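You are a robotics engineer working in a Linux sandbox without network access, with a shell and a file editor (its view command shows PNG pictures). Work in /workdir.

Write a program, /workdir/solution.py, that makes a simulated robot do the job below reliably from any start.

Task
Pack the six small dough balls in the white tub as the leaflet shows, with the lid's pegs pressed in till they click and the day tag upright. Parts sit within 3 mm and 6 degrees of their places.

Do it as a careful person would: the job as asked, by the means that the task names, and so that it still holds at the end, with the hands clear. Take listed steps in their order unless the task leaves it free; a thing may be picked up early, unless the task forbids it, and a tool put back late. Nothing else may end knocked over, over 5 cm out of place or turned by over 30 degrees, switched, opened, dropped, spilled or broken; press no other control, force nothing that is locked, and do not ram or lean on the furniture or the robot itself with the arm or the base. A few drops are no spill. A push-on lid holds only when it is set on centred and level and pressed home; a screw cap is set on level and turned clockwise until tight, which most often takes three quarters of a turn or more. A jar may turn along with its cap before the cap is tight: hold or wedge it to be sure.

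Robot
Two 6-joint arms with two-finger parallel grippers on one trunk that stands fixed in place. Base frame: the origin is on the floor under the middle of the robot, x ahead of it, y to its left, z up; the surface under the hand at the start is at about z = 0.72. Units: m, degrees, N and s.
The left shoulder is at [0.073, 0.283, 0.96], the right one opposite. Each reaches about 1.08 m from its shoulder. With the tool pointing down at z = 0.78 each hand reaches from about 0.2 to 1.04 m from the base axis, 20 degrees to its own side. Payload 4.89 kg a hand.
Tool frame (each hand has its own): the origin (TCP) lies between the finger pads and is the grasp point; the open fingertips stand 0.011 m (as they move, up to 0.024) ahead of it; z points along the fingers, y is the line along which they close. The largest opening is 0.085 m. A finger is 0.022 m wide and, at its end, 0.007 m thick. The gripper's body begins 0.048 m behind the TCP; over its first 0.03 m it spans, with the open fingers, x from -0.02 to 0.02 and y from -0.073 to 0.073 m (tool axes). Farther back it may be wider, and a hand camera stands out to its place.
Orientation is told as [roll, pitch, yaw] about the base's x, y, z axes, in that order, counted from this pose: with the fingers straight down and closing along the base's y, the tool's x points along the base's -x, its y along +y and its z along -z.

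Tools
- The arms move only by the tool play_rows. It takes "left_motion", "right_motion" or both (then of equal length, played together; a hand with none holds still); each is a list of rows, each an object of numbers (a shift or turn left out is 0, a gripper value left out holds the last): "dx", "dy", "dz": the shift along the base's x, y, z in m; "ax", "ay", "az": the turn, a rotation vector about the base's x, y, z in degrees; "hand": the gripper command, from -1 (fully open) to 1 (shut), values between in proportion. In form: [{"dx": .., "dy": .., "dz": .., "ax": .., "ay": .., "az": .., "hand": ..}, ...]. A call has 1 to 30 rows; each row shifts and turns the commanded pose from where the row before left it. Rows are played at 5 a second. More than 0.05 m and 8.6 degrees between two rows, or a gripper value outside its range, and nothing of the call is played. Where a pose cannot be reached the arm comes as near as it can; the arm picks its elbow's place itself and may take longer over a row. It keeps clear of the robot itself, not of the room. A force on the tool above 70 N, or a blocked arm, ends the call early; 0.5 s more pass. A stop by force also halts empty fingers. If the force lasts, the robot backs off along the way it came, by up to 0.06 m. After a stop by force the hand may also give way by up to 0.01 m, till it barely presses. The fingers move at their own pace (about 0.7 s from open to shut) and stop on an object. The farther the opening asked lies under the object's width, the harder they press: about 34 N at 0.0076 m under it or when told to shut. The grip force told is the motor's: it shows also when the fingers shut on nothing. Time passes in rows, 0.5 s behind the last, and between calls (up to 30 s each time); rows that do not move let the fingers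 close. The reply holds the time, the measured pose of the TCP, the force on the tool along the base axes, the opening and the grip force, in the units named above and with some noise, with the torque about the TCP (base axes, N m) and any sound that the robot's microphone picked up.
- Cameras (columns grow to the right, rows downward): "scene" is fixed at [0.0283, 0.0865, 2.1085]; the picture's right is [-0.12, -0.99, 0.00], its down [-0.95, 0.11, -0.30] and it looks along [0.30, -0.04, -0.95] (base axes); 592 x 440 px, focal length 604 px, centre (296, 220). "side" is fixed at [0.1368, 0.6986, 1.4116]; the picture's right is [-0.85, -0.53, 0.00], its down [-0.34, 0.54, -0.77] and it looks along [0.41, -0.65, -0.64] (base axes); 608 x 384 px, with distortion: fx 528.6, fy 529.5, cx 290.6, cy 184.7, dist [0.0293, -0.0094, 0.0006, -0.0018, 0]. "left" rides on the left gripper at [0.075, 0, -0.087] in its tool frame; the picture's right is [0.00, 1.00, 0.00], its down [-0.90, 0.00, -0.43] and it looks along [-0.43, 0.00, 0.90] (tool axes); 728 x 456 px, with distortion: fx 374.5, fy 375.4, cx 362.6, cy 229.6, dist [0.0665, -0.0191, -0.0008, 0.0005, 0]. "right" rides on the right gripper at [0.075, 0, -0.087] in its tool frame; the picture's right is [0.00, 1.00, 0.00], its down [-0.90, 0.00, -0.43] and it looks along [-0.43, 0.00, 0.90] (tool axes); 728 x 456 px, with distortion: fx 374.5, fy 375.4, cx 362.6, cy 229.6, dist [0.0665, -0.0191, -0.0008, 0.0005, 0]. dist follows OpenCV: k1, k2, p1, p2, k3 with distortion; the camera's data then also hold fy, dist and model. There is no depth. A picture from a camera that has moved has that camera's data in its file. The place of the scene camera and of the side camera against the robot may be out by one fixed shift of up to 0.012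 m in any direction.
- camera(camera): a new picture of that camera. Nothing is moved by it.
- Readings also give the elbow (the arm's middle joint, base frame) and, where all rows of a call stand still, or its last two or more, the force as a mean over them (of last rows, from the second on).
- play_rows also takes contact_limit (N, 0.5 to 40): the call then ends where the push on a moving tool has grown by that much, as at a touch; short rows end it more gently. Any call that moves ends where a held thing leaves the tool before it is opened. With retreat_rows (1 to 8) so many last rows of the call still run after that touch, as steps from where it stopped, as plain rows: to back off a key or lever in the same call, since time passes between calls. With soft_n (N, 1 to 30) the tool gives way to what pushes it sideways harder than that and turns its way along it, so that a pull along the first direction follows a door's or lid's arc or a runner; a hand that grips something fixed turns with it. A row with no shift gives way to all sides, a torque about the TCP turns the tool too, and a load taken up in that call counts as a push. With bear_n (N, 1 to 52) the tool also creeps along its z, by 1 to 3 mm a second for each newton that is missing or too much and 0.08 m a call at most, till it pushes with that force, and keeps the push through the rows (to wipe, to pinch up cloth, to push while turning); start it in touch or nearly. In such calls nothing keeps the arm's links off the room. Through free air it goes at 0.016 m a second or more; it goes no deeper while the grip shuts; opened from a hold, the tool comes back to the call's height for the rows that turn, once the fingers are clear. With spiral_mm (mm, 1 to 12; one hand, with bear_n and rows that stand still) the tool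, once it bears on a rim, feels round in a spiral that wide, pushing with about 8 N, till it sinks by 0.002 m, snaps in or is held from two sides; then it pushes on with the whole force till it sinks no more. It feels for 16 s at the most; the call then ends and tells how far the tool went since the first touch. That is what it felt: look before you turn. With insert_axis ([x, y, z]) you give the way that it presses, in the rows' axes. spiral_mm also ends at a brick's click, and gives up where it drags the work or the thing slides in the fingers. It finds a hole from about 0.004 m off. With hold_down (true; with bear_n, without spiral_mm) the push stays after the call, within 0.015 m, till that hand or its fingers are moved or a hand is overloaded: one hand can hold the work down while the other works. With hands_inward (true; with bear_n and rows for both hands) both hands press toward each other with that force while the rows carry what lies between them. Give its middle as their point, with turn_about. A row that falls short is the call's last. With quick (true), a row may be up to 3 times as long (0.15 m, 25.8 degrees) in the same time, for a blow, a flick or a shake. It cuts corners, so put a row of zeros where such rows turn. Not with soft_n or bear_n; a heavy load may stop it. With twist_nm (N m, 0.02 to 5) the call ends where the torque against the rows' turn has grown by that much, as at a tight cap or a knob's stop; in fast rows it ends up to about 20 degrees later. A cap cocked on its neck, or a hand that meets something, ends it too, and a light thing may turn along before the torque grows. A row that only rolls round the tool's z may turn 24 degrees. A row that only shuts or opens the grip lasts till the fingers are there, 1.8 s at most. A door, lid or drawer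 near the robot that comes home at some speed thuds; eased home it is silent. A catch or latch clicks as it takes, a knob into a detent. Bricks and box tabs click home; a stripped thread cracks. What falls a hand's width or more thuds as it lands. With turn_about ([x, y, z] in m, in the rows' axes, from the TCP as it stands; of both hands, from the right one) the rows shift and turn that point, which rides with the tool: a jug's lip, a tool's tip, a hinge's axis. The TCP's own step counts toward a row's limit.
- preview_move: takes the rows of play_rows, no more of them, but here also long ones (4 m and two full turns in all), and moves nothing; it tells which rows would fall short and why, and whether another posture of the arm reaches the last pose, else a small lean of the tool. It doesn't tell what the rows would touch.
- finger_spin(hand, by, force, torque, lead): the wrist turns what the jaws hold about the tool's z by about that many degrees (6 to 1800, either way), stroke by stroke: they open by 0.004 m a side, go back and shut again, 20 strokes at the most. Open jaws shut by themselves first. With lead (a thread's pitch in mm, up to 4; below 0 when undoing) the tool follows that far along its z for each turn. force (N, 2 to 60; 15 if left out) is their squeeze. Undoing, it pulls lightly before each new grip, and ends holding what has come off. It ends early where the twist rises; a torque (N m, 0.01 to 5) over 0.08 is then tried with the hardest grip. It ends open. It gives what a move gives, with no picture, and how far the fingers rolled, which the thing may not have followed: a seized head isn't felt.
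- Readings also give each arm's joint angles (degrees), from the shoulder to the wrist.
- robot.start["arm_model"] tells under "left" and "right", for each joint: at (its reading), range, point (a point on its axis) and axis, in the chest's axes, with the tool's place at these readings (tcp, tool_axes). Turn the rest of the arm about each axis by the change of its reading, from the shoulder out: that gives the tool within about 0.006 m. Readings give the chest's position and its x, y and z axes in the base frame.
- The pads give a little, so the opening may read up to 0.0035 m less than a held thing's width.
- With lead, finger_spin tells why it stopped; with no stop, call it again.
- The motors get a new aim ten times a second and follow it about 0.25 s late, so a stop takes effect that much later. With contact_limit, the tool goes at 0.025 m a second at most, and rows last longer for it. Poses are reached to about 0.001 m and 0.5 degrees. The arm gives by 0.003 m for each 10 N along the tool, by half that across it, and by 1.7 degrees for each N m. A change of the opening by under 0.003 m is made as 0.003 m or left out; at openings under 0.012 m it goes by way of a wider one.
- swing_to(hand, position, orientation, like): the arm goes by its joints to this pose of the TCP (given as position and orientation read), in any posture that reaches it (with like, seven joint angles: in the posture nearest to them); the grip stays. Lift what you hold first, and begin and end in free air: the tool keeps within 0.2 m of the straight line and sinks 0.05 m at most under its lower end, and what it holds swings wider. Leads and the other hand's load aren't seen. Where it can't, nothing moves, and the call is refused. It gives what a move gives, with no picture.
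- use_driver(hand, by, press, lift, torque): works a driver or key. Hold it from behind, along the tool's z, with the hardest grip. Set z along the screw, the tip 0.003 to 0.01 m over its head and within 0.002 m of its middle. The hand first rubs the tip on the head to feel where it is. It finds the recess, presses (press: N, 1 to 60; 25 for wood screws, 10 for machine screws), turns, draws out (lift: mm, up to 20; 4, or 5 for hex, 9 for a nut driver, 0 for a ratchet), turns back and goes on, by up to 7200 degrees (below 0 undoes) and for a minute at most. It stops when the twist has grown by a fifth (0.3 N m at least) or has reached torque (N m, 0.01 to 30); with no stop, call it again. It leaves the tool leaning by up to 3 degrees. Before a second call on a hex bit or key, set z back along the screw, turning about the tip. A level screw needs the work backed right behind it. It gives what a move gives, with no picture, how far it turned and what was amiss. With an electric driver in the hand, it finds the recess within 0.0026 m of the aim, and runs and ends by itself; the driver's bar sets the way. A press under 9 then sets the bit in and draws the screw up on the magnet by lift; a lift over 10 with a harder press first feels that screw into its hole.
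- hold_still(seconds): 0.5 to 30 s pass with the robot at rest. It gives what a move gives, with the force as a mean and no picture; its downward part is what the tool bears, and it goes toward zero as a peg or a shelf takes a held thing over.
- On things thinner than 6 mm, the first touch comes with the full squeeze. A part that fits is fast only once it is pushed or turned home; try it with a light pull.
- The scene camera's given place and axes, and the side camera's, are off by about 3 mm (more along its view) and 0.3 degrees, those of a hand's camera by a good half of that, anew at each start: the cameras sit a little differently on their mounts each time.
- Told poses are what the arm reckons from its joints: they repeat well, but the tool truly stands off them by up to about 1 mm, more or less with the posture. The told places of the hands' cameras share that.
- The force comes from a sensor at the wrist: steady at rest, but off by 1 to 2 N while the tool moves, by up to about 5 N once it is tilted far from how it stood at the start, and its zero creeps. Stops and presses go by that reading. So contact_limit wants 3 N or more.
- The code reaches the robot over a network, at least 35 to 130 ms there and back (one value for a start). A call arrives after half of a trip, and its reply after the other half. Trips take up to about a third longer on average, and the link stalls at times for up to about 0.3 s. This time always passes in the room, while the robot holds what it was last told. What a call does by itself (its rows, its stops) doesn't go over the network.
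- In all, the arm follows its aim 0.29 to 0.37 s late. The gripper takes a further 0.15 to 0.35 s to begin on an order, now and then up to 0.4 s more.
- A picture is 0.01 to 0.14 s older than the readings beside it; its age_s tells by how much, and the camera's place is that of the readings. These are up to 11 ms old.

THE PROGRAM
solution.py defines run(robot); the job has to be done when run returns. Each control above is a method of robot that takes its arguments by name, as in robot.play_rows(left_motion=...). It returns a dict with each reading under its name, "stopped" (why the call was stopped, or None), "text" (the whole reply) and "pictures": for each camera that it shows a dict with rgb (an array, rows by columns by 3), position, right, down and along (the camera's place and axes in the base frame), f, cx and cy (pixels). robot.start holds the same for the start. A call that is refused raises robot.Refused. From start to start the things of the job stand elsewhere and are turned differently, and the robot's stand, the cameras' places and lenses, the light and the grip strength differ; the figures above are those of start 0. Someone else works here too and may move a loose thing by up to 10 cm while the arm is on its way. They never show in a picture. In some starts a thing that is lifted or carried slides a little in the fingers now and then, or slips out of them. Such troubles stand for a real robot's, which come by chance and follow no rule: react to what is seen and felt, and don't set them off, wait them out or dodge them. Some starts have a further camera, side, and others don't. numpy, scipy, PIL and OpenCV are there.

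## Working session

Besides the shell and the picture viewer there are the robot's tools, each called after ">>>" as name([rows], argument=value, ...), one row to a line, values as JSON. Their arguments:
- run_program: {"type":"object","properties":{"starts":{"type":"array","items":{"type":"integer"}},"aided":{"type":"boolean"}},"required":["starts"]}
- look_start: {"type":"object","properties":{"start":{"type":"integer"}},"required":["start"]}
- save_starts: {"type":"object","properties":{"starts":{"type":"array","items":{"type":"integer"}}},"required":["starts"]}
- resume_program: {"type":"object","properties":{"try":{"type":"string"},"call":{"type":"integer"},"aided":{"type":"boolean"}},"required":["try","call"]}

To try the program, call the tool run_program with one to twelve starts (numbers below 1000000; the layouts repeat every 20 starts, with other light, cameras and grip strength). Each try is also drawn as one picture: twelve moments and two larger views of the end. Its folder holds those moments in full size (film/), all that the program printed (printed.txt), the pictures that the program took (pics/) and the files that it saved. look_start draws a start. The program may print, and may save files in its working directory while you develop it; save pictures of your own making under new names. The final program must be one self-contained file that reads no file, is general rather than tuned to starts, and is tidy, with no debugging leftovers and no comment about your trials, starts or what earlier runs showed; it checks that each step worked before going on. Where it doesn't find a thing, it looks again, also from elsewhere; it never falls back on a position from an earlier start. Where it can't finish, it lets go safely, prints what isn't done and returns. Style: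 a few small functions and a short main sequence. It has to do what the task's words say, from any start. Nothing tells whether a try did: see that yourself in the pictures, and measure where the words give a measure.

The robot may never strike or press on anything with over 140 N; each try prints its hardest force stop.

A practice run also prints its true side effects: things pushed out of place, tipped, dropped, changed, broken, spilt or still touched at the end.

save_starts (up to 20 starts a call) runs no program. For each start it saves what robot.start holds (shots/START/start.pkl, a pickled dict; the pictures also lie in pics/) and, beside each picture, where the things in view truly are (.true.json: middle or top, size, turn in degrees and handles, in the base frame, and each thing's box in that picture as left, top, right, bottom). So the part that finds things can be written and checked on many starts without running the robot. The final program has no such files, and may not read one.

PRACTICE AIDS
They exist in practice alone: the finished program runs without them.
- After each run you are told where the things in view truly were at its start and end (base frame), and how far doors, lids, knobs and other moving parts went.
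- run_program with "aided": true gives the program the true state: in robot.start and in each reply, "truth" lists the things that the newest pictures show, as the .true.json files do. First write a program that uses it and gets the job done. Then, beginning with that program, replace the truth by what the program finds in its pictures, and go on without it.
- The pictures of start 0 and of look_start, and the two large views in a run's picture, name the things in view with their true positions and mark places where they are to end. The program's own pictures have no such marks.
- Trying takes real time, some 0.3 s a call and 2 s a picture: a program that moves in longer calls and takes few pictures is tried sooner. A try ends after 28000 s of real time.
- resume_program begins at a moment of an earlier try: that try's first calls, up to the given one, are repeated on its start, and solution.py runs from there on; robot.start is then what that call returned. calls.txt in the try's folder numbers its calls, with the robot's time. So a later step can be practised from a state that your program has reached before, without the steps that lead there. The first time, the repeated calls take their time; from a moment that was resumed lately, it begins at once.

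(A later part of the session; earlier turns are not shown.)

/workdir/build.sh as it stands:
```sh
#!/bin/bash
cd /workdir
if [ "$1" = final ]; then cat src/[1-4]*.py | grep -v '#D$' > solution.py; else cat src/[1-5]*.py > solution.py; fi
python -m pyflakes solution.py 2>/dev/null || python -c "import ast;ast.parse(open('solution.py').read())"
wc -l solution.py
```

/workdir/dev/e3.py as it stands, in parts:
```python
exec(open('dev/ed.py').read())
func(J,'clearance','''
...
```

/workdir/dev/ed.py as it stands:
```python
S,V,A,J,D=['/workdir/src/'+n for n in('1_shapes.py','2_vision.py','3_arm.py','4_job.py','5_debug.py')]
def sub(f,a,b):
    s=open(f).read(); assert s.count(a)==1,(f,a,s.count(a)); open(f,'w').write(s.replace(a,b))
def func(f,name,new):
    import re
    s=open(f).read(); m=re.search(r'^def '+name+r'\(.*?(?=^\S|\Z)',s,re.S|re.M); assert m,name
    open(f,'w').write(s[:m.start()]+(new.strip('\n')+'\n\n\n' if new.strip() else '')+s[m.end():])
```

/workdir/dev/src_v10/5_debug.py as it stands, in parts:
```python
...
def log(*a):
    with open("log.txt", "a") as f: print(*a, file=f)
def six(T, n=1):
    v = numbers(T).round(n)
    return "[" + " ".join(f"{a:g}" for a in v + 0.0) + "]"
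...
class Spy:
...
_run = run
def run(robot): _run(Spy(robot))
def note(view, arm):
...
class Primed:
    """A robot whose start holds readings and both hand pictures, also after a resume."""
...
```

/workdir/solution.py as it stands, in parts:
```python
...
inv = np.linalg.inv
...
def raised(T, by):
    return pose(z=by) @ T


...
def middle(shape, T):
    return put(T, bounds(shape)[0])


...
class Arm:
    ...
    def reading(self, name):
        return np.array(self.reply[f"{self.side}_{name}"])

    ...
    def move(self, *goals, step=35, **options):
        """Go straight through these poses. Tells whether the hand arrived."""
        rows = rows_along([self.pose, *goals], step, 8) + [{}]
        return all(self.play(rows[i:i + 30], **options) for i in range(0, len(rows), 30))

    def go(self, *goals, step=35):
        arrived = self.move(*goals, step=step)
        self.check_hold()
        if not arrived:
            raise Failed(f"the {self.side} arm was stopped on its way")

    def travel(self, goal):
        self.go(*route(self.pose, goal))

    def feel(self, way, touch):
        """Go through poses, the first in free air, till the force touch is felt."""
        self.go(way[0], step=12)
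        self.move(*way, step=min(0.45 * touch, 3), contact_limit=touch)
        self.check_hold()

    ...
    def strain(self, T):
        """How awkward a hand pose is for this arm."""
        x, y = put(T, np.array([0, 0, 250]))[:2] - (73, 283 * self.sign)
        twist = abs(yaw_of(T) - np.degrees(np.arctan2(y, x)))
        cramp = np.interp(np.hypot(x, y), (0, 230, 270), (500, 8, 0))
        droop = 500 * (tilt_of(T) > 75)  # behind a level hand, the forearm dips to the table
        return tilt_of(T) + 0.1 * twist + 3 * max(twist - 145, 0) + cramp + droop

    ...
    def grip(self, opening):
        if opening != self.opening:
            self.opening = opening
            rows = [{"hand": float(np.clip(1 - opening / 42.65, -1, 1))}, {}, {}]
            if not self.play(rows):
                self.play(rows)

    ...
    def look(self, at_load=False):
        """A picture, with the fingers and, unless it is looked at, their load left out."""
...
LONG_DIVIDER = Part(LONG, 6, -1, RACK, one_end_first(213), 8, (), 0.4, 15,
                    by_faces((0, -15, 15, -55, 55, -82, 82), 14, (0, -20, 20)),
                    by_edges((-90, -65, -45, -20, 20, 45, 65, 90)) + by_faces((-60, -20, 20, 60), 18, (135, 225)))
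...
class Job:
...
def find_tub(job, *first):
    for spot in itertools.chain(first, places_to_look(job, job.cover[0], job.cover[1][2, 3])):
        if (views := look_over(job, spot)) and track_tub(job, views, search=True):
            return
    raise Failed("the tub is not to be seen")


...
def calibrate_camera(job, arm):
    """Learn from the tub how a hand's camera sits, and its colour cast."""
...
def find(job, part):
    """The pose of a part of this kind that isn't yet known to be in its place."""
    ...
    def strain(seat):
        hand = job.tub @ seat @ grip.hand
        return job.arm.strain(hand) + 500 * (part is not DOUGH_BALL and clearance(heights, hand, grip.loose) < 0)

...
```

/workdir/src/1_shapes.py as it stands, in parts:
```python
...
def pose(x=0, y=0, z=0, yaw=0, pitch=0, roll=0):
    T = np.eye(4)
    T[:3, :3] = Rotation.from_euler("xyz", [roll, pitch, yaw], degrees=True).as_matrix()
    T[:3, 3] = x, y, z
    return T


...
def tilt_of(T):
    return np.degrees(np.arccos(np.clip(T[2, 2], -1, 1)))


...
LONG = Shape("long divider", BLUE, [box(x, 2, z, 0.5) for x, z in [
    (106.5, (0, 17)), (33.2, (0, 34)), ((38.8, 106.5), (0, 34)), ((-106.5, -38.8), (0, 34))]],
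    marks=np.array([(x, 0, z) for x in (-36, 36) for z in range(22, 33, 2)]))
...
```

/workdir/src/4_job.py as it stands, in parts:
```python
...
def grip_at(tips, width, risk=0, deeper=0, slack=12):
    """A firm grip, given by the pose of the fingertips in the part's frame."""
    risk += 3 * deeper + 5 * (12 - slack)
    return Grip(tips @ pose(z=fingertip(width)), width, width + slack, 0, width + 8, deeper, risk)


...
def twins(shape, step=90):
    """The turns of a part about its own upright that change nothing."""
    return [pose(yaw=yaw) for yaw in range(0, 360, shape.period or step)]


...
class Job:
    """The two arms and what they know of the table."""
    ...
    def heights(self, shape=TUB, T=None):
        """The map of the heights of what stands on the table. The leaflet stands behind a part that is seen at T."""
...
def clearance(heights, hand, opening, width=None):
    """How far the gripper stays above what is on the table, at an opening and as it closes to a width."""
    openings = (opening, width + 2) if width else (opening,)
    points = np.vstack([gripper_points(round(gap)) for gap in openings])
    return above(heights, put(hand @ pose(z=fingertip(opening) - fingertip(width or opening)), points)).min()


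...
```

>>> run_program(starts=[300,301,302,303,304,305,306,307,308,309])

```text
start 300: the program ran to its end; ended at 464 s after 651 calls; force stops 0; side effects: none; picture: runs/041_start300/film.png
truly, at the start (base frame, m): white dough tub middle [0.534, -0.037, 0.746], turned -93.0 degrees; long divider middle [0.393, -0.035, 0.743], turned -91.0 degrees; short divider middle [0.357, -0.034, 0.743], turned -91.0 degrees; short divider middle [0.321, -0.034, 0.743], turned -91.0 degrees; small dough ball middle [0.374, 0.264, 0.741], turned 86.0 degrees; small dough ball middle [0.369, 0.184, 0.741], turned 136.0 degrees; small dough ball middle [0.454, 0.258, 0.741], turned -174.0 degrees; small dough ball middle [0.449, 0.178, 0.741], turned -124.0 degrees; small dough ball middle [0.534, 0.253, 0.741], turned -74.0 degrees; small dough ball middle [0.528, 0.173, 0.741], turned -24.0 degrees; blue tub lid middle [0.48, -0.286, 0.736], turned -2.0 degrees; yellow day tag middle [0.286, -0.299, 0.748], turned -86.0 degrees; red locking peg middle [0.279, -0.202, 0.741], turned 94.0 degrees; red locking peg middle [0.282, -0.245, 0.741], turned 94.0 degrees; oiled steel tray middle [0.451, 0.218, 0.724], turned -94.0 degrees; leaflet middle [0.783, -0.092, 0.841], turned -87.0 degrees
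truly, at the end (base frame, m): white dough tub middle [0.534, -0.037, 0.746], turned -93.0 degrees; long divider middle [0.513, -0.036, 0.726], turned -96.0 degrees; short divider middle [0.357, -0.034, 0.743], turned -91.0 degrees; short divider middle [0.321, -0.034, 0.743], turned -91.0 degrees; small dough ball middle [0.374, 0.264, 0.741], turned 86.0 degrees; small dough ball middle [0.369, 0.184, 0.741], turned 136.0 degrees; small dough ball middle [0.454, 0.258, 0.741], turned -174.0 degrees; small dough ball middle [0.449, 0.178, 0.741], turned -124.0 degrees; small dough ball middle [0.534, 0.253, 0.741], turned -74.0 degrees; small dough ball middle [0.528, 0.173, 0.741], turned -24.0 degrees; blue tub lid middle [0.48, -0.286, 0.736], turned -2.0 degrees; yellow day tag middle [0.286, -0.299, 0.748], turned -86.0 degrees; red locking peg middle [0.279, -0.202, 0.741], turned 94.0 degrees; red locking peg middle [0.282, -0.245, 0.741], turned 94.0 degrees; brown takeaway box left back ear middle [0.417, -0.639, 0.721], turned to 0.0 degrees (shut 90.0, open 0.0); brown takeaway box left lid wing middle [0.428, -0.532, 0.721], turned to 0.0 degrees (shut 90.0, open 0.0)
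truly, parts that move: brown takeaway box left back ear turns from 90 (shut) to 0 (open) degrees: 0 at the start, 0 to 0 on the way, 0 at the end; brown takeaway box left lid wing turns from 90 (shut) to 0 (open) degrees: 0 at the start, 0 to 0 on the way, 0 at the end; brown takeaway box lid flap turns from 90 (shut) to 0 (open) degrees: 0 at the start, 0 to 0 on the way, 0 at the end
long divider: it is not between the fingers; looking again
Stopped: the long divider doesn't get to its place. Not in place: long divider, short divider, short divider, dough ball, dough ball, dough ball, dough ball, dough ball, dough ball, lid, peg, peg, day tag

start 301: the program ran to its end; ended at 963 s after 582 calls; force stops 0; side effects: none; picture: runs/041_start301/film.png
truly, at the start (base frame, m): white dough tub middle [0.668, -0.076, 0.746], turned -96.0 degrees; long divider middle [0.512, -0.093, 0.743], turned -81.0 degrees; short divider middle [0.476, -0.098, 0.743], turned -81.0 degrees; short divider middle [0.44, -0.104, 0.743], turned -81.0 degrees; small dough ball middle [0.504, 0.255, 0.741], turned 79.0 degrees; small dough ball middle [0.489, 0.176, 0.741], turned 129.0 degrees; small dough ball middle [0.583, 0.24, 0.741], turned 179.0 degrees; small dough ball middle [0.568, 0.162, 0.741], turned -131.0 degrees; small dough ball middle [0.661, 0.225, 0.741], turned -81.0 degrees; small dough ball middle [0.646, 0.147, 0.741], turned -31.0 degrees; blue tub lid middle [0.638, -0.32, 0.736], turned 1.0 degrees; yellow day tag middle [0.456, -0.37, 0.748], turned -89.0 degrees; red locking peg middle [0.455, -0.273, 0.741], turned 91.0 degrees; red locking peg middle [0.456, -0.316, 0.741], turned 91.0 degrees; oiled steel tray middle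 [0.575, 0.201, 0.724], turned -101.0 degrees; peg holder middle [0.456, -0.328, 0.729], turned -89.0 degrees
truly, at the end (base frame, m): white dough tub middle [0.667, -0.077, 0.746], turned -96.0 degrees; long divider middle [0.676, -0.077, 0.741], turned -96.0 degrees; short divider middle [0.672, -0.113, 0.741], turned 174.0 degrees; short divider middle [0.68, -0.042, 0.741], turned 174.0 degrees; small dough ball middle [0.647, -0.001, 0.741], turned 27.0 degrees; small dough ball middle [0.639, -0.074, 0.741], turned 84.0 degrees; small dough ball middle [0.713, -0.081, 0.741], turned 128.0 degrees; small dough ball middle [0.632, -0.145, 0.741], turned -167.0 degrees; small dough ball middle [0.721, -0.01, 0.741], turned -132.0 degrees; small dough ball middle [0.705, -0.153, 0.741], turned -67.0 degrees; blue tub lid middle [0.676, -0.077, 0.781], turned 84.0 degrees; yellow day tag middle [0.588, -0.068, 0.753], turned -96.0 degrees; red locking peg middle [0.689, 0.046, 0.775], turned 84.0 degrees; red locking peg middle [0.662, -0.201, 0.775], turned 84.0 degrees; brown takeaway box left lid wing middle [0.578, -0.582, 0.721], turned to 0.0 degrees (shut 90.0, open 0.0); brown takeaway box left back ear middle [0.567, -0.689, 0.721], turned to 0.0 degrees (shut 90.0, open 0.0)
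truly, parts that move: brown takeaway box left lid wing turns from 90 (shut) to 0 (open) degrees: 0 at the start, 0 to 0 on the way, 0 at the end; brown takeaway box left back ear turns from 90 (shut) to 0 (open) degrees: 0 at the start, 0 to 0 on the way, 0 at the end; brown takeaway box lid flap turns from 90 (shut) to 0 (open) degrees: 0 at the start, 0 to 0 on the way, 0 at the end
long divider: it is not between the fingers; looking again
The tub is packed.

start 302: the program ran to its end; ended at 898 s after 544 calls; force stops 0; side effects: none; picture: runs/041_start302/film.png
truly, at the start (base frame, m): white dough tub middle [0.465, -0.004, 0.746], turned -86.0 degrees; long divider middle [0.332, 0.014, 0.743], turned -86.0 degrees; short divider middle [0.296, 0.012, 0.743], turned -86.0 degrees; short divider middle [0.261, 0.01, 0.743], turned -86.0 degrees; small dough ball middle [0.275, 0.29, 0.741], turned 122.0 degrees; small dough ball middle [0.317, 0.222, 0.741], turned 172.0 degrees; small dough ball middle [0.343, 0.332, 0.741], turned -138.0 degrees; small dough ball middle [0.385, 0.264, 0.741], turned -88.0 degrees; small dough ball middle [0.411, 0.374, 0.741], turned -38.0 degrees; small dough ball middle [0.453, 0.306, 0.741], turned 12.0 degrees; blue tub lid middle [0.434, -0.247, 0.736], turned -3.0 degrees; yellow day tag middle [0.239, -0.233, 0.748], turned -87.0 degrees; red locking peg middle [0.234, -0.136, 0.741], turned 93.0 degrees; red locking peg middle [0.236, -0.179, 0.741], turned 93.0 degrees; rice dough plug middle [0.575, 0.645, 0.737], turned 90.0 degrees; steel press barrel middle [0.665, 0.7, 0.752], turned 90.0 degrees
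truly, at the end (base frame, m): white dough tub middle [0.464, -0.006, 0.746], turned -86.0 degrees; long divider middle [0.474, -0.006, 0.741], turned -86.0 degrees; short divider middle [0.476, -0.042, 0.741], turned -176.0 degrees; short divider middle [0.471, 0.03, 0.741], turned -176.0 degrees; small dough ball middle [0.442, -0.08, 0.741], turned 81.0 degrees; small dough ball middle [0.515, -0.075, 0.741], turned 146.0 degrees; small dough ball middle [0.509, -0.003, 0.741], turned 166.0 degrees; small dough ball middle [0.437, -0.008, 0.741], turned -129.0 degrees; small dough ball middle [0.506, 0.069, 0.741], turned -94.0 degrees; small dough ball middle [0.432, 0.063, 0.741], turned -28.0 degrees; blue tub lid middle [0.473, -0.006, 0.781], turned 94.0 degrees; yellow day tag middle [0.385, -0.011, 0.753], turned -86.0 degrees; red locking peg middle [0.482, -0.129, 0.775], turned 51.0 degrees; red locking peg middle [0.465, 0.118, 0.775], turned 67.0 degrees; brown takeaway box back wall middle [0.49, -0.588, 0.721], turned to -0.0 degrees (shut 90.0, open 0.0); brown takeaway box left back ear middle [0.367, -0.589, 0.721], turned to 0.0 degrees (shut 90.0, open 0.0)
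truly, parts that move: brown takeaway box back wall turns from 90 (shut) to 0 (open) degrees: -0 at the start, -0 to -0 on the way, -0 at the end; brown takeaway box left back ear turns from 90 (shut) to 0 (open) degrees: 0 at the start, 0 to 0 on the way, 0 at the end; brown takeaway box lid flap turns from 90 (shut) to 0 (open) degrees: 0 at the start, 0 to 0 on the way, 0 at the end; brown takeaway box lid turns from 90 (shut) to 0 (open) degrees: 0 at the start, 0 to 0 on the way, 0 at the end; brown takeaway box left lid wing turns from 90 (shut) to 0 (open) degrees: 0 at the start, 0 to 0 on the way, 0 at the end
The tub is packed.

start 303: the program ran to its end; ended at 1019 s after 674 calls; force stops 0; side effects: none; picture: runs/041_start303/film.png
truly, at the start (base frame, m): white dough tub middle [0.567, 0.01, 0.746], turned -95.0 degrees; long divider middle [0.416, 0.064, 0.743], turned -89.0 degrees; short divider middle [0.38, 0.063, 0.743], turned -89.0 degrees; short divider middle [0.344, 0.063, 0.743], turned -89.0 degrees; small dough ball middle [0.452, 0.345, 0.741], turned 79.0 degrees; small dough ball middle [0.437, 0.267, 0.741], turned 129.0 degrees; small dough ball middle [0.53, 0.33, 0.741], turned 179.0 degrees; small dough ball middle [0.515, 0.252, 0.741], turned -131.0 degrees; small dough ball middle [0.609, 0.315, 0.741], turned -81.0 degrees; small dough ball middle [0.594, 0.237, 0.741], turned -31.0 degrees; blue tub lid middle [0.544, -0.241, 0.736], turned -5.0 degrees; yellow day tag middle [0.359, -0.28, 0.748], turned -76.0 degrees; red locking peg middle [0.336, -0.186, 0.741], turned 104.0 degrees; red locking peg middle [0.346, -0.228, 0.741], turned 104.0 degrees; oiled steel tray middle [0.523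, 0.291, 0.724], turned -101.0 degrees; brown takeaway box lid flap middle [0.59, -0.387, 0.721], turned to 0.0 degrees (shut 90.0, open 0.0)
truly, at the end (base frame, m): white dough tub middle [0.565, 0.011, 0.746], turned -94.0 degrees; long divider middle [0.574, 0.011, 0.741], turned -95.0 degrees; short divider middle [0.571, -0.025, 0.741], turned 176.0 degrees; short divider middle [0.578, 0.047, 0.741], turned 175.0 degrees; small dough ball middle [0.611, 0.007, 0.741], turned 15.0 degrees; small dough ball middle [0.605, -0.064, 0.741], turned 80.0 degrees; small dough ball middle [0.537, 0.013, 0.741], turned 130.0 degrees; small dough ball middle [0.531, -0.058, 0.741], turned 179.0 degrees; small dough ball middle [0.543, 0.086, 0.741], turned -130.0 degrees; small dough ball middle [0.617, 0.079, 0.741], turned -80.0 degrees; blue tub lid middle [0.575, 0.01, 0.781], turned 86.0 degrees; yellow day tag middle [0.486, 0.018, 0.753], turned -95.0 degrees; red locking peg middle [0.584, 0.134, 0.775], turned 85.0 degrees; red locking peg middle [0.564, -0.113, 0.775], turned 84.0 degrees; brown takeaway box left back ear middle [0.467, -0.589, 0.721], turned to 0.0 degrees (shut 90.0, open 0.0); brown takeaway box left side middle [0.467, -0.697, 0.721], turned to 0.0 degrees (shut 90.0, open 0.0)
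truly, parts that move: brown takeaway box lid flap turns from 90 (shut) to 0 (open) degrees: 0 at the start, 0 to 0 on the way, 0 at the end; brown takeaway box left back ear turns from 90 (shut) to 0 (open) degrees: 0 at the start, 0 to 0 on the way, 0 at the end; brown takeaway box left lid wing turns from 90 (shut) to 0 (open) degrees: 0 at the start, 0 to 0 on the way, 0 at the end; brown takeaway box lid turns from 90 (shut) to 0 (open) degrees: 0 at the start, 0 to 0 on the way, 0 at the end; brown takeaway box left side turns from 90 (shut) to 0 (open) degrees: 0 at the start, 0 to 0 on the way, 0 at the end
dough ball: the left arm was stopped on its way; looking again
lid: it is not between the fingers; looking again
lid: something is in the fingers' way; looking again
The tub is packed.

start 304: the program ran to its end; ended at 989 s after 647 calls; force stops 0; side effects: none; picture: runs/041_start304/film.png
truly, at the start (base frame, m): white dough tub middle [0.439, 0.0, 0.746], turned -89.0 degrees; long divider middle [0.314, -0.042, 0.743], turned -90.0 degrees; short divider middle [0.279, -0.041, 0.743], turned -90.0 degrees; short divider middle [0.243, -0.041, 0.743], turned -90.0 degrees; small dough ball middle [0.301, 0.323, 0.741], turned 86.0 degrees; small dough ball middle [0.295, 0.243, 0.741], turned 136.0 degrees; small dough ball middle [0.38, 0.317, 0.741], turned -174.0 degrees; small dough ball middle [0.375, 0.238, 0.741], turned -124.0 degrees; small dough ball middle [0.46, 0.312, 0.741], turned -74.0 degrees; small dough ball middle [0.455, 0.232, 0.741], turned -24.0 degrees; blue tub lid middle [0.478, -0.243, 0.736], turned 0.0 degrees; yellow day tag middle [0.278, -0.28, 0.748], turned -84.0 degrees; red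 locking peg middle [0.267, -0.183, 0.741], turned 96.0 degrees; red locking peg middle [0.272, -0.226, 0.741], turned 96.0 degrees; leaflet middle [0.688, 0.107, 0.841], turned -84.0 degrees; brown takeaway box lid flap middle [0.49, -0.387, 0.721], turned to 0.0 degrees (shut 90.0, open 0.0)
truly, at the end (base frame, m): white dough tub middle [0.436, -0.001, 0.746], turned -88.0 degrees; long divider middle [0.445, -0.001, 0.741], turned -89.0 degrees; short divider middle [0.446, -0.037, 0.741], turned -178.0 degrees; short divider middle [0.444, 0.035, 0.741], turned -178.0 degrees; small dough ball middle [0.485, -0.073, 0.741], turned 59.0 degrees; small dough ball middle [0.41, -0.073, 0.741], turned 108.0 degrees; small dough ball middle [0.481, 0.001, 0.741], turned 143.0 degrees; small dough ball middle [0.408, -0.002, 0.741], turned -151.0 degrees; small dough ball middle [0.48, 0.072, 0.741], turned -118.0 degrees; small dough ball middle [0.405, 0.07, 0.741], turned -67.0 degrees; blue tub lid middle [0.445, 0.0, 0.781], turned 91.0 degrees; yellow day tag middle [0.357, -0.003, 0.753], turned -88.0 degrees; red locking peg middle [0.448, -0.125, 0.775], turned 67.0 degrees; red locking peg middle [0.442, 0.123, 0.775], turned 172.0 degrees; brown takeaway box back wall middle [0.49, -0.588, 0.721], turned to -0.0 degrees (shut 90.0, open 0.0); brown takeaway box left back ear middle [0.367, -0.589, 0.721], turned to 0.0 degrees (shut 90.0, open 0.0)
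truly, parts that move: brown takeaway box lid flap turns from 90 (shut) to 0 (open) degrees: 0 at the start, 0 to 0 on the way, 0 at the end; brown takeaway box left lid wing turns from 90 (shut) to 0 (open) degrees: 0 at the start, 0 to 0 on the way, 0 at the end; brown takeaway box lid turns from 90 (shut) to 0 (open) degrees: 0 at the start, 0 to 0 on the way, 0 at the end; brown takeaway box back wall turns from 90 (shut) to 0 (open) degrees: -0 at the start, -0 to -0 on the way, -0 at the end; brown takeaway box left back ear turns from 90 (shut) to 0 (open) degrees: 0 at the start, 0 to 0 on the way, 0 at the end
dough ball: the right arm was stopped on its way; looking again
The tub is packed.

start 305: the program ran to its end; ended at 865 s after 544 calls; force stops 0; side effects: none; picture: runs/041_start305/film.png
truly, at the start (base frame, m): white dough tub middle [0.553, -0.075, 0.746], turned -94.0 degrees; long divider middle [0.41, -0.069, 0.743], turned -92.0 degrees; short divider middle [0.374, -0.068, 0.743], turned -92.0 degrees; short divider middle [0.338, -0.067, 0.743], turned -92.0 degrees; small dough ball middle [0.422, 0.212, 0.741], turned 121.0 degrees; small dough ball middle [0.463, 0.143, 0.741], turned 171.0 degrees; small dough ball middle [0.49, 0.253, 0.741], turned -139.0 degrees; small dough ball middle [0.532, 0.185, 0.741], turned -89.0 degrees; small dough ball middle [0.559, 0.295, 0.741], turned -39.0 degrees; small dough ball middle [0.6, 0.226, 0.741], turned 11.0 degrees; blue tub lid middle [0.605, -0.332, 0.736], turned -5.0 degrees; yellow day tag middle [0.354, -0.316, 0.748], turned -90.0 degrees; red locking peg middle [0.355, -0.219, 0.741], turned 90.0 degrees; red locking peg middle [0.355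, -0.262, 0.741], turned 90.0 degrees; oiled steel tray middle [0.511, 0.219, 0.724], turned -59.0 degrees; peg holder middle [0.355, -0.274, 0.729], turned -90.0 degrees
truly, at the end (base frame, m): white dough tub middle [0.551, -0.077, 0.746], turned -94.0 degrees; long divider middle [0.559, -0.077, 0.741], turned -94.0 degrees; short divider middle [0.557, -0.113, 0.741], turned 176.0 degrees; short divider middle [0.562, -0.042, 0.741], turned 176.0 degrees; small dough ball middle [0.596, -0.08, 0.741], turned 87.0 degrees; small dough ball middle [0.592, -0.152, 0.741], turned 137.0 degrees; small dough ball middle [0.517, -0.147, 0.741], turned 173.0 degrees; small dough ball middle [0.601, -0.008, 0.741], turned -123.0 degrees; small dough ball middle [0.523, -0.075, 0.741], turned -88.0 degrees; small dough ball middle [0.528, -0.003, 0.741], turned -38.0 degrees; blue tub lid middle [0.56, -0.077, 0.781], turned 86.0 degrees; yellow day tag middle [0.472, -0.071, 0.753], turned -94.0 degrees; red locking peg middle [0.551, -0.201, 0.775], turned 71.0 degrees; red locking peg middle [0.568, 0.046, 0.775], turned 85.0 degrees; brown takeaway box left lid wing middle [0.478, -0.582, 0.721], turned to 0.0 degrees (shut 90.0, open 0.0); brown takeaway box left back ear middle [0.467, -0.689, 0.721], turned to 0.0 degrees (shut 90.0, open 0.0)
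truly, parts that move: brown takeaway box left lid wing turns from 90 (shut) to 0 (open) degrees: 0 at the start, 0 to 0 on the way, 0 at the end; brown takeaway box left back ear turns from 90 (shut) to 0 (open) degrees: 0 at the start, 0 to 0 on the way, 0 at the end; brown takeaway box lid flap turns from 90 (shut) to 0 (open) degrees: 0 at the start, 0 to 0 on the way, 0 at the end; brown takeaway box lid turns from 90 (shut) to 0 (open) degrees: 0 at the start, 0 to 0 on the way, 0 at the end
The tub is packed.

start 306: the program ran to its end; ended at 869 s after 535 calls; force stops 0; side effects: none; picture: runs/041_start306/film.png
truly, at the start (base frame, m): white dough tub middle [0.623, -0.054, 0.746], turned -86.0 degrees; long divider middle [0.469, -0.077, 0.743], turned -81.0 degrees; short divider middle [0.433, -0.083, 0.743], turned -81.0 degrees; short divider middle [0.398, -0.088, 0.743], turned -81.0 degrees; small dough ball middle [0.498, 0.272, 0.741], turned 86.0 degrees; small dough ball middle [0.492, 0.193, 0.741], turned 136.0 degrees; small dough ball middle [0.578, 0.267, 0.741], turned -174.0 degrees; small dough ball middle [0.572, 0.187, 0.741], turned -124.0 degrees; small dough ball middle [0.657, 0.261, 0.741], turned -74.0 degrees; small dough ball middle [0.652, 0.182, 0.741], turned -24.0 degrees; blue tub lid middle [0.587, -0.295, 0.736], turned 2.0 degrees; yellow day tag middle [0.393, -0.327, 0.748], turned -88.0 degrees; red locking peg middle [0.389, -0.23, 0.741], turned 92.0 degrees; red locking peg middle [0.391, -0.273, 0.741], turned 92.0 degrees; divider rack middle [0.433, -0.083, 0.729], turned -81.0 degrees; peg holder middle [0.391, -0.285, 0.729], turned -88.0 degrees
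truly, at the end (base frame, m): white dough tub middle [0.621, -0.055, 0.746], turned -86.0 degrees; long divider middle [0.631, -0.054, 0.741], turned -86.0 degrees; short divider middle [0.633, -0.09, 0.741], turned -176.0 degrees; short divider middle [0.627, -0.018, 0.741], turned -176.0 degrees; small dough ball middle [0.667, -0.051, 0.741], turned 45.0 degrees; small dough ball middle [0.673, -0.123, 0.741], turned 110.0 degrees; small dough ball middle [0.593, -0.057, 0.741], turned 146.0 degrees; small dough ball middle [0.598, -0.128, 0.741], turned -149.0 degrees; small dough ball middle [0.588, 0.015, 0.741], turned -115.0 degrees; small dough ball middle [0.662, 0.02, 0.741], turned -50.0 degrees; blue tub lid middle [0.63, -0.055, 0.781], turned 94.0 degrees; yellow day tag middle [0.542, -0.061, 0.753], turned -86.0 degrees; red locking peg middle [0.639, -0.178, 0.775], turned 82.0 degrees; red locking peg middle [0.621, 0.069, 0.775], turned 96.0 degrees; brown takeaway box left back ear middle [0.517, -0.639, 0.721], turned to 0.0 degrees (shut 90.0, open 0.0); brown takeaway box left lid wing middle [0.528, -0.532, 0.721], turned to 0.0 degrees (shut 90.0, open 0.0)
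truly, parts that move: brown takeaway box left back ear turns from 90 (shut) to 0 (open) degrees: 0 at the start, 0 to 0 on the way, 0 at the end; brown takeaway box left lid wing turns from 90 (shut) to 0 (open) degrees: 0 at the start, 0 to 0 on the way, 0 at the end; brown takeaway box lid flap turns from 90 (shut) to 0 (open) degrees: 0 at the start, 0 to 0 on the way, 0 at the end; brown takeaway box lid turns from 90 (shut) to 0 (open) degrees: 0 at the start, 0 to 0 on the way, 0 at the end
The tub is packed.

start 307: the program ran to its end; ended at 1026 s after 634 calls; force stops 0; side effects: none; picture: runs/041_start307/film.png
truly, at the start (base frame, m): white dough tub middle [0.606, -0.145, 0.746], turned -99.0 degrees; long divider middle [0.446, -0.129, 0.743], turned -92.0 degrees; short divider middle [0.41, -0.128, 0.743], turned -92.0 degrees; short divider middle [0.374, -0.127, 0.743], turned -92.0 degrees; small dough ball middle [0.519, 0.186, 0.741], turned 78.0 degrees; small dough ball middle [0.502, 0.108, 0.741], turned 128.0 degrees; small dough ball middle [0.597, 0.169, 0.741], turned 178.0 degrees; small dough ball middle [0.58, 0.091, 0.741], turned -132.0 degrees; small dough ball middle [0.675, 0.153, 0.741], turned -82.0 degrees; small dough ball middle [0.659, 0.075, 0.741], turned -32.0 degrees; blue tub lid middle [0.595, -0.39, 0.736], turned 0.0 degrees; yellow day tag middle [0.4, -0.404, 0.748], turned -88.0 degrees; red locking peg middle [0.397, -0.308, 0.741], turned 92.0 degrees; red locking peg middle [0.398, -0.351, 0.741], turned 92.0 degrees; oiled steel tray middle [0.589, 0.13, 0.724], turned -102.0 degrees; peg holder middle [0.399, -0.363, 0.729], turned -88.0 degrees
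truly, at the end (base frame, m): white dough tub middle [0.604, -0.147, 0.746], turned -99.0 degrees; long divider middle [0.613, -0.148, 0.741], turned -99.0 degrees; short divider middle [0.607, -0.184, 0.741], turned 171.0 degrees; short divider middle [0.619, -0.113, 0.741], turned 171.0 degrees; small dough ball middle [0.588, -0.07, 0.741], turned 39.0 degrees; small dough ball middle [0.661, -0.083, 0.741], turned 88.0 degrees; small dough ball middle [0.577, -0.142, 0.741], turned 139.0 degrees; small dough ball middle [0.565, -0.213, 0.741], turned -171.0 degrees; small dough ball middle [0.65, -0.154, 0.741], turned -125.0 degrees; small dough ball middle [0.638, -0.225, 0.741], turned -68.0 degrees; blue tub lid middle [0.613, -0.148, 0.781], turned 81.0 degrees; yellow day tag middle [0.526, -0.133, 0.753], turned -99.0 degrees; red locking peg middle [0.633, -0.026, 0.775], turned 84.0 degrees; red locking peg middle [0.593, -0.271, 0.775], turned 83.0 degrees; brown takeaway box left lid wing middle [0.528, -0.632, 0.721], turned to 0.0 degrees (shut 90.0, open 0.0); brown takeaway box left back ear middle [0.517, -0.739, 0.721], turned to 0.0 degrees (shut 90.0, open 0.0)
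truly, parts that move: brown takeaway box left lid wing turns from 90 (shut) to 0 (open) degrees: 0 at the start, 0 to 0 on the way, 0 at the end; brown takeaway box left back ear turns from 90 (shut) to 0 (open) degrees: 0 at the start, 0 to 0 on the way, 0 at the end; brown takeaway box lid flap turns from 90 (shut) to 0 (open) degrees: 0 at the start, 0 to 0 on the way, 0 at the end; brown takeaway box lid turns from 90 (shut) to 0 (open) degrees: 0 at the start, 0 to 0 on the way, 0 at the end
dough ball: it is not between the fingers; looking again
The tub is packed.

start 308: the program ran to its end; ended at 906 s after 557 calls; force stops 0; side effects: none; picture: runs/041_start308/film.png
truly, at the start (base frame, m): white dough tub middle [0.581, -0.064, 0.746], turned -95.0 degrees; long divider middle [0.426, -0.056, 0.743], turned -107.0 degrees; short divider middle [0.392, -0.045, 0.743], turned -107.0 degrees; short divider middle [0.358, -0.035, 0.743], turned -107.0 degrees; small dough ball middle [0.407, 0.256, 0.741], turned 79.0 degrees; small dough ball middle [0.392, 0.177, 0.741], turned 129.0 degrees; small dough ball middle [0.486, 0.241, 0.741], turned 179.0 degrees; small dough ball middle [0.471, 0.162, 0.741], turned -131.0 degrees; small dough ball middle [0.564, 0.225, 0.741], turned -81.0 degrees; small dough ball middle [0.549, 0.147, 0.741], turned -31.0 degrees; blue tub lid middle [0.543, -0.323, 0.736], turned -10.0 degrees; yellow day tag middle [0.359, -0.348, 0.748], turned -84.0 degrees; red locking peg middle [0.349, -0.251, 0.741], turned 96.0 degrees; red locking peg middle [0.354, -0.294, 0.741], turned 96.0 degrees; oiled steel tray middle [0.478, 0.201, 0.724], turned -101.0 degrees; brown takeaway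 box lid flap middle [0.59, -0.487, 0.721], turned to 0.0 degrees (shut 90.0, open 0.0)
truly, at the end (base frame, m): white dough tub middle [0.576, -0.069, 0.746], turned -96.0 degrees; long divider middle [0.585, -0.069, 0.741], turned -96.0 degrees; short divider middle [0.581, -0.106, 0.741], turned 174.0 degrees; short divider middle [0.589, -0.033, 0.741], turned 174.0 degrees; small dough ball middle [0.623, -0.072, 0.741], turned 27.0 degrees; small dough ball middle [0.541, -0.136, 0.741], turned 92.0 degrees; small dough ball middle [0.549, -0.064, 0.741], turned 128.0 degrees; small dough ball middle [0.615, -0.144, 0.741], turned -167.0 degrees; small dough ball middle [0.631, -0.001, 0.741], turned -131.0 degrees; small dough ball middle [0.557, 0.008, 0.741], turned -67.0 degrees; blue tub lid middle [0.586, -0.069, 0.781], turned 84.0 degrees; yellow day tag middle [0.497, -0.06, 0.753], turned -96.0 degrees; red locking peg middle [0.599, 0.053, 0.775], turned 89.0 degrees; red locking peg middle [0.571, -0.193, 0.775], turned 92.0 degrees; brown takeaway box left lid wing middle [0.478, -0.582, 0.721], turned to 0.0 degrees (shut 90.0, open 0.0); brown takeaway box left back ear middle [0.467, -0.689, 0.721], turned to 0.0 degrees (shut 90.0, open 0.0)
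truly, parts that move: brown takeaway box lid flap turns from 90 (shut) to 0 (open) degrees: 0 at the start, 0 to 0 on the way, 0 at the end; brown takeaway box left lid wing turns from 90 (shut) to 0 (open) degrees: 0 at the start, 0 to 0 on the way, 0 at the end; brown takeaway box left back ear turns from 90 (shut) to 0 (open) degrees: 0 at the start, 0 to 0 on the way, 0 at the end
The tub is packed.

start 309: the program ran to its end; ended at 917 s after 571 calls; force stops 0; side effects: none; picture: runs/041_start309/film.png
truly, at the start (base frame, m): white dough tub middle [0.446, -0.13, 0.746], turned -86.0 degrees; long divider middle [0.317, -0.134, 0.743], turned -86.0 degrees; short divider middle [0.281, -0.136, 0.743], turned -86.0 degrees; short divider middle [0.245, -0.139, 0.743], turned -86.0 degrees; small dough ball middle [0.305, 0.174, 0.741], turned 104.0 degrees; small dough ball middle [0.325, 0.096, 0.741], turned 154.0 degrees; small dough ball middle [0.383, 0.193, 0.741], turned -156.0 degrees; small dough ball middle [0.402, 0.115, 0.741], turned -106.0 degrees; small dough ball middle [0.461, 0.212, 0.741], turned -56.0 degrees; small dough ball middle [0.48, 0.134, 0.741], turned -6.0 degrees; blue tub lid middle [0.447, -0.386, 0.736], turned -2.0 degrees; yellow day tag middle [0.238, -0.379, 0.748], turned -96.0 degrees; red locking peg middle [0.248, -0.282, 0.741], turned 84.0 degrees; red locking peg middle [0.243, -0.325, 0.741], turned 84.0 degrees; oiled steel tray middle [0.393, 0.154, 0.724], turned -76.0 degrees; brown takeaway box lid flap middle [0.49, -0.537, 0.721], turned to 0.0 degrees (shut 90.0, open 0.0)
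truly, at the end (base frame, m): white dough tub middle [0.446, -0.131, 0.746], turned -86.0 degrees; long divider middle [0.456, -0.131, 0.741], turned -86.0 degrees; short divider middle [0.458, -0.166, 0.741], turned -176.0 degrees; short divider middle [0.453, -0.094, 0.741], turned -176.0 degrees; small dough ball middle [0.493, -0.128, 0.741], turned 93.0 degrees; small dough ball middle [0.498, -0.199, 0.741], turned 144.0 degrees; small dough ball middle [0.418, -0.133, 0.741], turned 178.0 degrees; small dough ball middle [0.424, -0.205, 0.741], turned -117.0 degrees; small dough ball middle [0.415, -0.061, 0.741], turned -82.0 degrees; small dough ball middle [0.488, -0.056, 0.741], turned -31.0 degrees; blue tub lid middle [0.456, -0.131, 0.781], turned 94.0 degrees; yellow day tag middle [0.367, -0.138, 0.753], turned -86.0 degrees; red locking peg middle [0.465, -0.254, 0.775], turned 88.0 degrees; red locking peg middle [0.447, -0.007, 0.775], turned 88.0 degrees; red seal ring middle [0.495, 0.575, 0.724], turned 90.0 degrees; brown takeaway box left lid wing middle [0.378, -0.632, 0.721], turned to 0.0 degrees (shut 90.0, open 0.0)
truly, parts that move: brown takeaway box lid flap turns from 90 (shut) to 0 (open) degrees: 0 at the start, 0 to 0 on the way, 0 at the end; brown takeaway box left lid wing turns from 90 (shut) to 0 (open) degrees: 0 at the start, 0 to 0 on the way, 0 at the end; brown takeaway box lid turns from 90 (shut) to 0 (open) degrees: 0 at the start, 0 to 0 on the way, 0 at the end
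The tub is packed.
```

View /workdir/runs/041_start300/film.png

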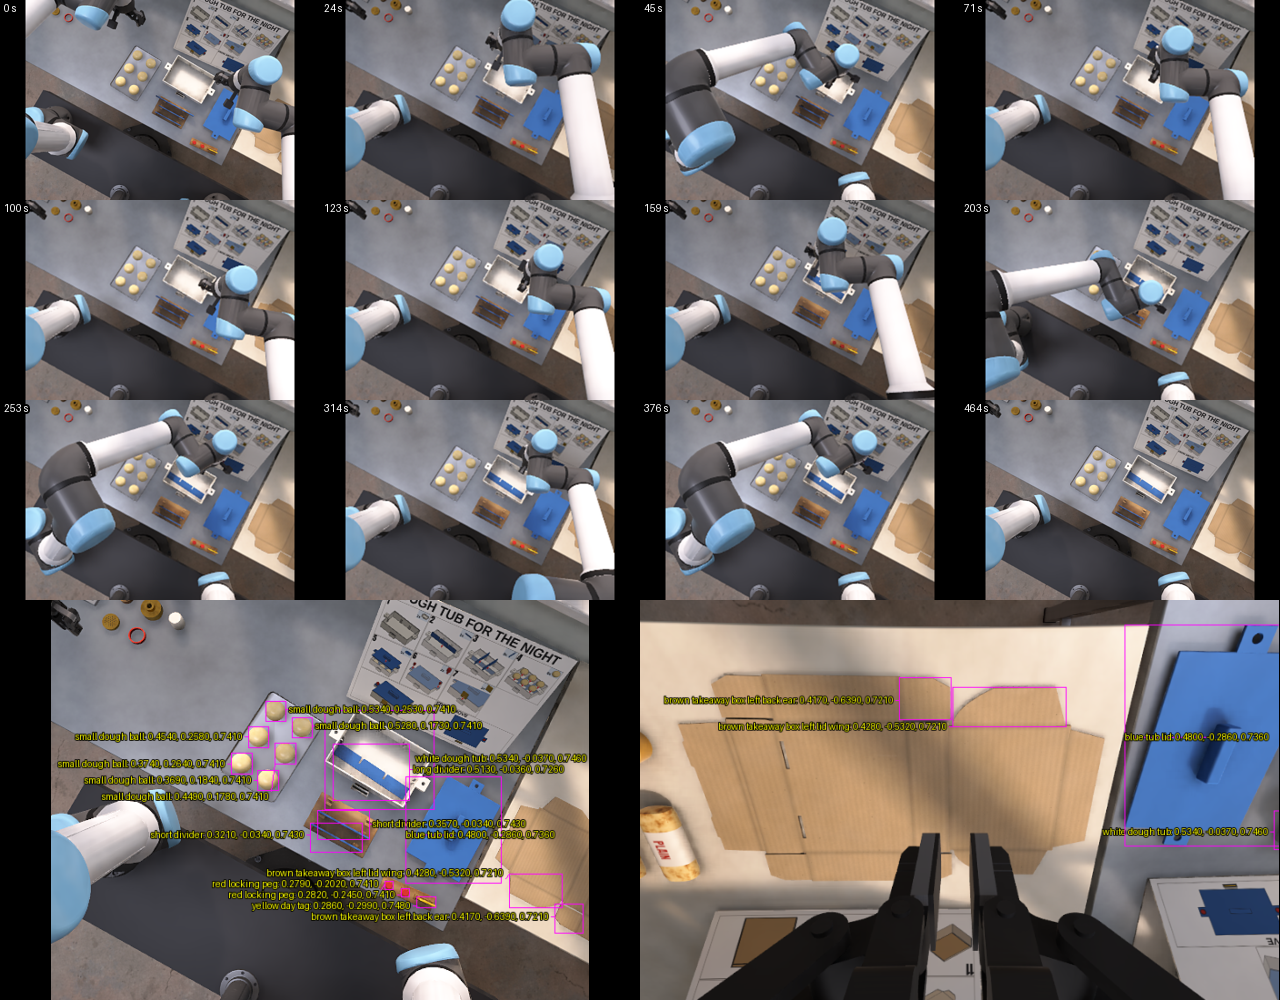

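```bash
cd /workdir && ls runs/041_start300/pics | grep png | tr '\n' ' ' | cut -c1-900; echo; grep -v preview_move runs/041_start300/calls.txt | sed -n '40,80p' | cut -c1-170
```

```text
000_left.png 000_right.png 000_scene.png 000_side.png 006_scene.png 010_right.png 012_right.png 014_right.png 021_left.png 023_left.png 026_left.png 028_left.png 031_left.png 037_right.png 040_right.png 042_right.png 045_right.png 047_right.png 051_scene.png 054_right.png 057_right.png 059_right.png 063_right.png 065_right.png 068_right.png 074_right.png 076_right.png 082_right.png 084_right.png 102_right.png 104_right.png 106_right.png 110_right.png 112_right.png 114_right.png 119_right.png 121_right.png 164_left.png 166_left.png 207_right.png 210_right.png 251_left.png 253_left.png 295_right.png 297_right.png 338_left.png 340_left.png 381_right.png 383_right.png 424_left.png 426_left.png 467_right.png 469_right.png 510_left.png 512_left.png 553_right.png 555_right.png 596_left.png 598_left.png 639_right.png 641_right.png 682_left.png 684_left.png 

44 78.9 s camera
45 80.7 s play_rows
46 80.7 s camera
47 82.7 s play_rows
48 82.8 s camera
50 96.1 s play_rows
51 96.1 s camera
52 98.1 s play_rows
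53 98.2 s camera
54 100.0 s play_rows
55 100.1 s camera
57 113.8 s play_rows
58 116.1 s play_rows
59 116.2 s camera
60 118.3 s play_rows
61 118.4 s camera
64 120.5 s play_rows
65 122.8 s play_rows
66 122.9 s camera
67 125.5 s play_rows
68 125.6 s camera
69 128.2 s play_rows
70 129.2 s hold_still
71 130.8 s play_rows
72 134.2 s play_rows
73 136.1 s play_rows
74 137.7 s play_rows
75 138.7 s hold_still
76 140.4 s play_rows
77 142.1 s play_rows
78 144.1 s play_rows
79 145.8 s play_rows
81 149.2 s play_rows
82 151.7 s play_rows
83 151.8 s camera
84 153.6 s play_rows
85 153.6 s camera
86 155.6 s play_rows
87 155.7 s camera
89 160.7 s play_rows
90 160.7 s camera
```

```bash
cd /workdir && cat > dev/f1.py <<'E'
exec(open('/workdir/dev/off.py').read())
class Fake: pass
job=Fake(); job.tub=pose(543,-37.5,720,-93); job.fixtures=[]; job.parts=lambda:[]
H=Job.heights(job)
for off,yaw in ((-30,-3),(-23.5,0),(-26,0),(-30,0)):
    T=job.tub@pose(0,off,6,yaw,0,90)@pose(0,0,-17)
    print(off,yaw)
    for slant in (0,2,3,4,5,6):
        best=[]
        for sg in (1,-1):
          for x in (-90,-65,0,65,90):
            for slack in (5,3):
              for dy in (0,-1,1):
                s=sg*slant; sin=abs(np.sin(np.radians(s)))
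                g=grip_at(pose(x,0,17+dy,0,0,s-90)@pose(0,0,-17*sin),34*np.sqrt(1-sin**2)+4*sin,0,6,slack)
                for tw in twins(LONG):
                    P=T@tw
                    if tilt_of(P@g.hand)<50: best.append((round(float(clearance(H,P@g.hand,g.wide,g.width)),1),s,x,slack,dy))
        print('  ',slant,sorted(best)[::-1][:3])
E
python dev/f1.py; python - <<'E'
import cv2,numpy as np
a=[cv2.imread(f'/workdir/runs/041_start300/pics/{n}.png')[::-1,::-1] for n in ('119_right','164_left')]
cv2.imwrite('/workdir/pics/a.png',np.hstack(a))
E
```

```text
-30 -3
   0 [(-3.4, 0, -65, 5, -1), (-3.4, 0, -65, 5, -1), (-3.4, 0, -65, 3, -1)]
   2 [(-1.8, -2, -65, 3, -1), (-2.0, -2, -65, 5, -1), (-2.0, -2, -65, 3, 0)]
   3 [(-1.2, -3, -65, 3, -1), (-1.3, -3, -65, 5, -1), (-1.4, -3, -65, 3, 0)]
   4 [(-1.0, -4, -65, 3, 1), (-1.0, -4, -65, 3, 0), (-1.0, -4, -65, 3, -1)]
   5 [(-1.8, -5, 0, 3, 1), (-1.8, -5, 0, 3, 0), (-1.8, -5, 0, 3, -1)]
   6 [(-2.5, -6, 65, 3, 1), (-2.5, -6, 65, 3, 0), (-2.5, -6, 65, 3, -1)]
-23.5 0
   0 [(-2.1, 0, 65, 3, -1), (-2.1, 0, 65, 3, -1), (-2.1, 0, -65, 3, -1)]
   2 [(-0.8, -2, 65, 5, -1), (-0.8, -2, 0, 5, -1), (-0.8, -2, -65, 5, -1)]
   3 [(-0.3, -3, 65, 3, 0), (-0.3, -3, 65, 3, -1), (-0.3, -3, 0, 3, -1)]
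   4 [(-1.0, -4, 65, 3, 1), (-1.0, -4, 65, 3, 0), (-1.0, -4, 65, 3, -1)]
   5 [(-1.8, -5, 65, 3, 1), (-1.8, -5, 65, 3, 0), (-1.8, -5, 65, 3, -1)]
   6 [(-2.5, -6, 65, 3, 1), (-2.5, -6, 65, 3, 0), (-2.5, -6, 65, 3, -1)]
-26 0
   0 [(-3.0, 0, 65, 3, -1), (-3.0, 0, 65, 3, -1), (-3.0, 0, 0, 3, -1)]
   2 [(-1.5, -2, 65, 3, -1), (-1.7, -2, 0, 3, -1), (-1.7, -2, -65, 3, -1)]
   3 [(-0.4, -3, 65, 3, -1), (-0.9, -3, 0, 3, -1), (-0.9, -3, -65, 3, -1)]
   4 [(-1.0, -4, 65, 3, 1), (-1.0, -4, 65, 3, 0), (-1.0, -4, 65, 3, -1)]
   5 [(-1.8, -5, 65, 3, 1), (-1.8, -5, 65, 3, 0), (-1.8, -5, 65, 3, -1)]
   6 [(-2.5, -6, 65, 3, 1), (-2.5, -6, 65, 3, 0), (-2.5, -6, 65, 3, -1)]
-30 0
   0 [(-4.1, 0, 0, 3, -1), (-4.1, 0, 0, 3, -1), (-4.3, 0, 65, 5, -1)]
   2 [(-2.6, -2, 0, 3, -1), (-2.9, -2, 65, 5, -1), (-2.9, -2, 65, 3, -1)]
   3 [(-2.1, -3, 65, 3, -1), (-2.1, -3, 0, 3, -1), (-2.1, -3, -65, 3, -1)]
   4 [(-1.5, -4, 65, 5, -1), (-1.5, -4, 65, 3, -1), (-1.5, -4, 0, 5, -1)]
   5 [(-1.8, -5, 65, 3, 1), (-1.8, -5, 65, 3, 0), (-1.8, -5, 65, 3, -1)]
   6 [(-2.5, -6, 65, 3, 1), (-2.5, -6, 65, 3, 0), (-2.5, -6, 65, 3, -1)]
```

View /workdir/pics/a.png

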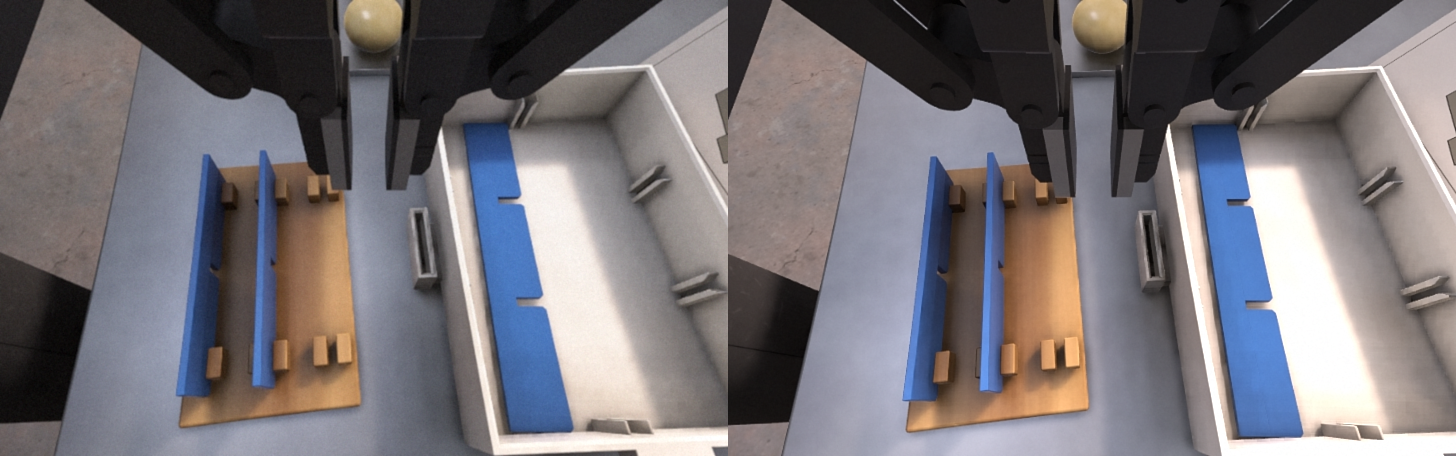

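```bash
cd /workdir && python - <<'E'
exec(open('dev/ed.py').read())
sub(D,"def run(robot): _run(Spy(robot))","def run(robot): _run(Spy(Primed(robot)))")
E
./build.sh; cat >> solution.py <<'E'

def run(robot):
    job = Job(Spy(Primed(robot)))
    find_tub(job); calibrate_camera(job, job.arm); arm = job.arm
    T = find(job, LONG_DIVIDER); part = LONG_DIVIDER
    log("TUB", six(job.tub), "rel", six(inv(job.tub) @ pose(*middle(LONG, T))))
    H = job.heights()
    def best(slant, slack=5):
        sin = abs(np.sin(np.radians(slant))); out = []
        for sg, x, spin, tw in itertools.product((1, -1), (-65, 65), (0, 180), twins(LONG)):
            g = grip_at(pose(x, 0, 17, 0, 0, sg * slant - 90) @ pose(0, 0, -17 * sin, spin), 34 * np.sqrt(1 - sin ** 2) + 4 * sin, 0, 6, slack)
            P = T @ tw
            if tilt_of(P @ g.hand) < 50 and arm.strain(P @ g.hand) < 60: out.append((clearance(H, P @ g.hand, g.wide, g.width), g, P))
        return max(out, key=lambda o: o[0])
    for slant in (0, 2, 4, 3):
        c, g, P = best(slant); hand = P @ g.hand
        arm.travel(hand @ pose(z=60)); arm.grip(g.wide)
        arm.feel([hand @ pose(z=22), hand @ pose(z=-7)], 4)
        log("slant", slant, "clear", round(c, 1), "at", six(inv(hand) @ arm.pose), arm.reading("force"), arm.reading("moment"), arm.gap); arm.look()
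        if slant != 3: arm.go(hand @ pose(z=60))
    arm.grip(0); log("closed", arm.gap, arm.reading("grip_force"), arm.reading("force")); arm.look()
    arm.move(raised(arm.pose, 10), step=3); log("up", arm.gap, arm.reading("force")); arm.look()
    arm.move(raised(arm.pose, 60), step=8); log("up", arm.gap, arm.reading("force")); arm.look()
E
```

```text
1602 solution.py
```

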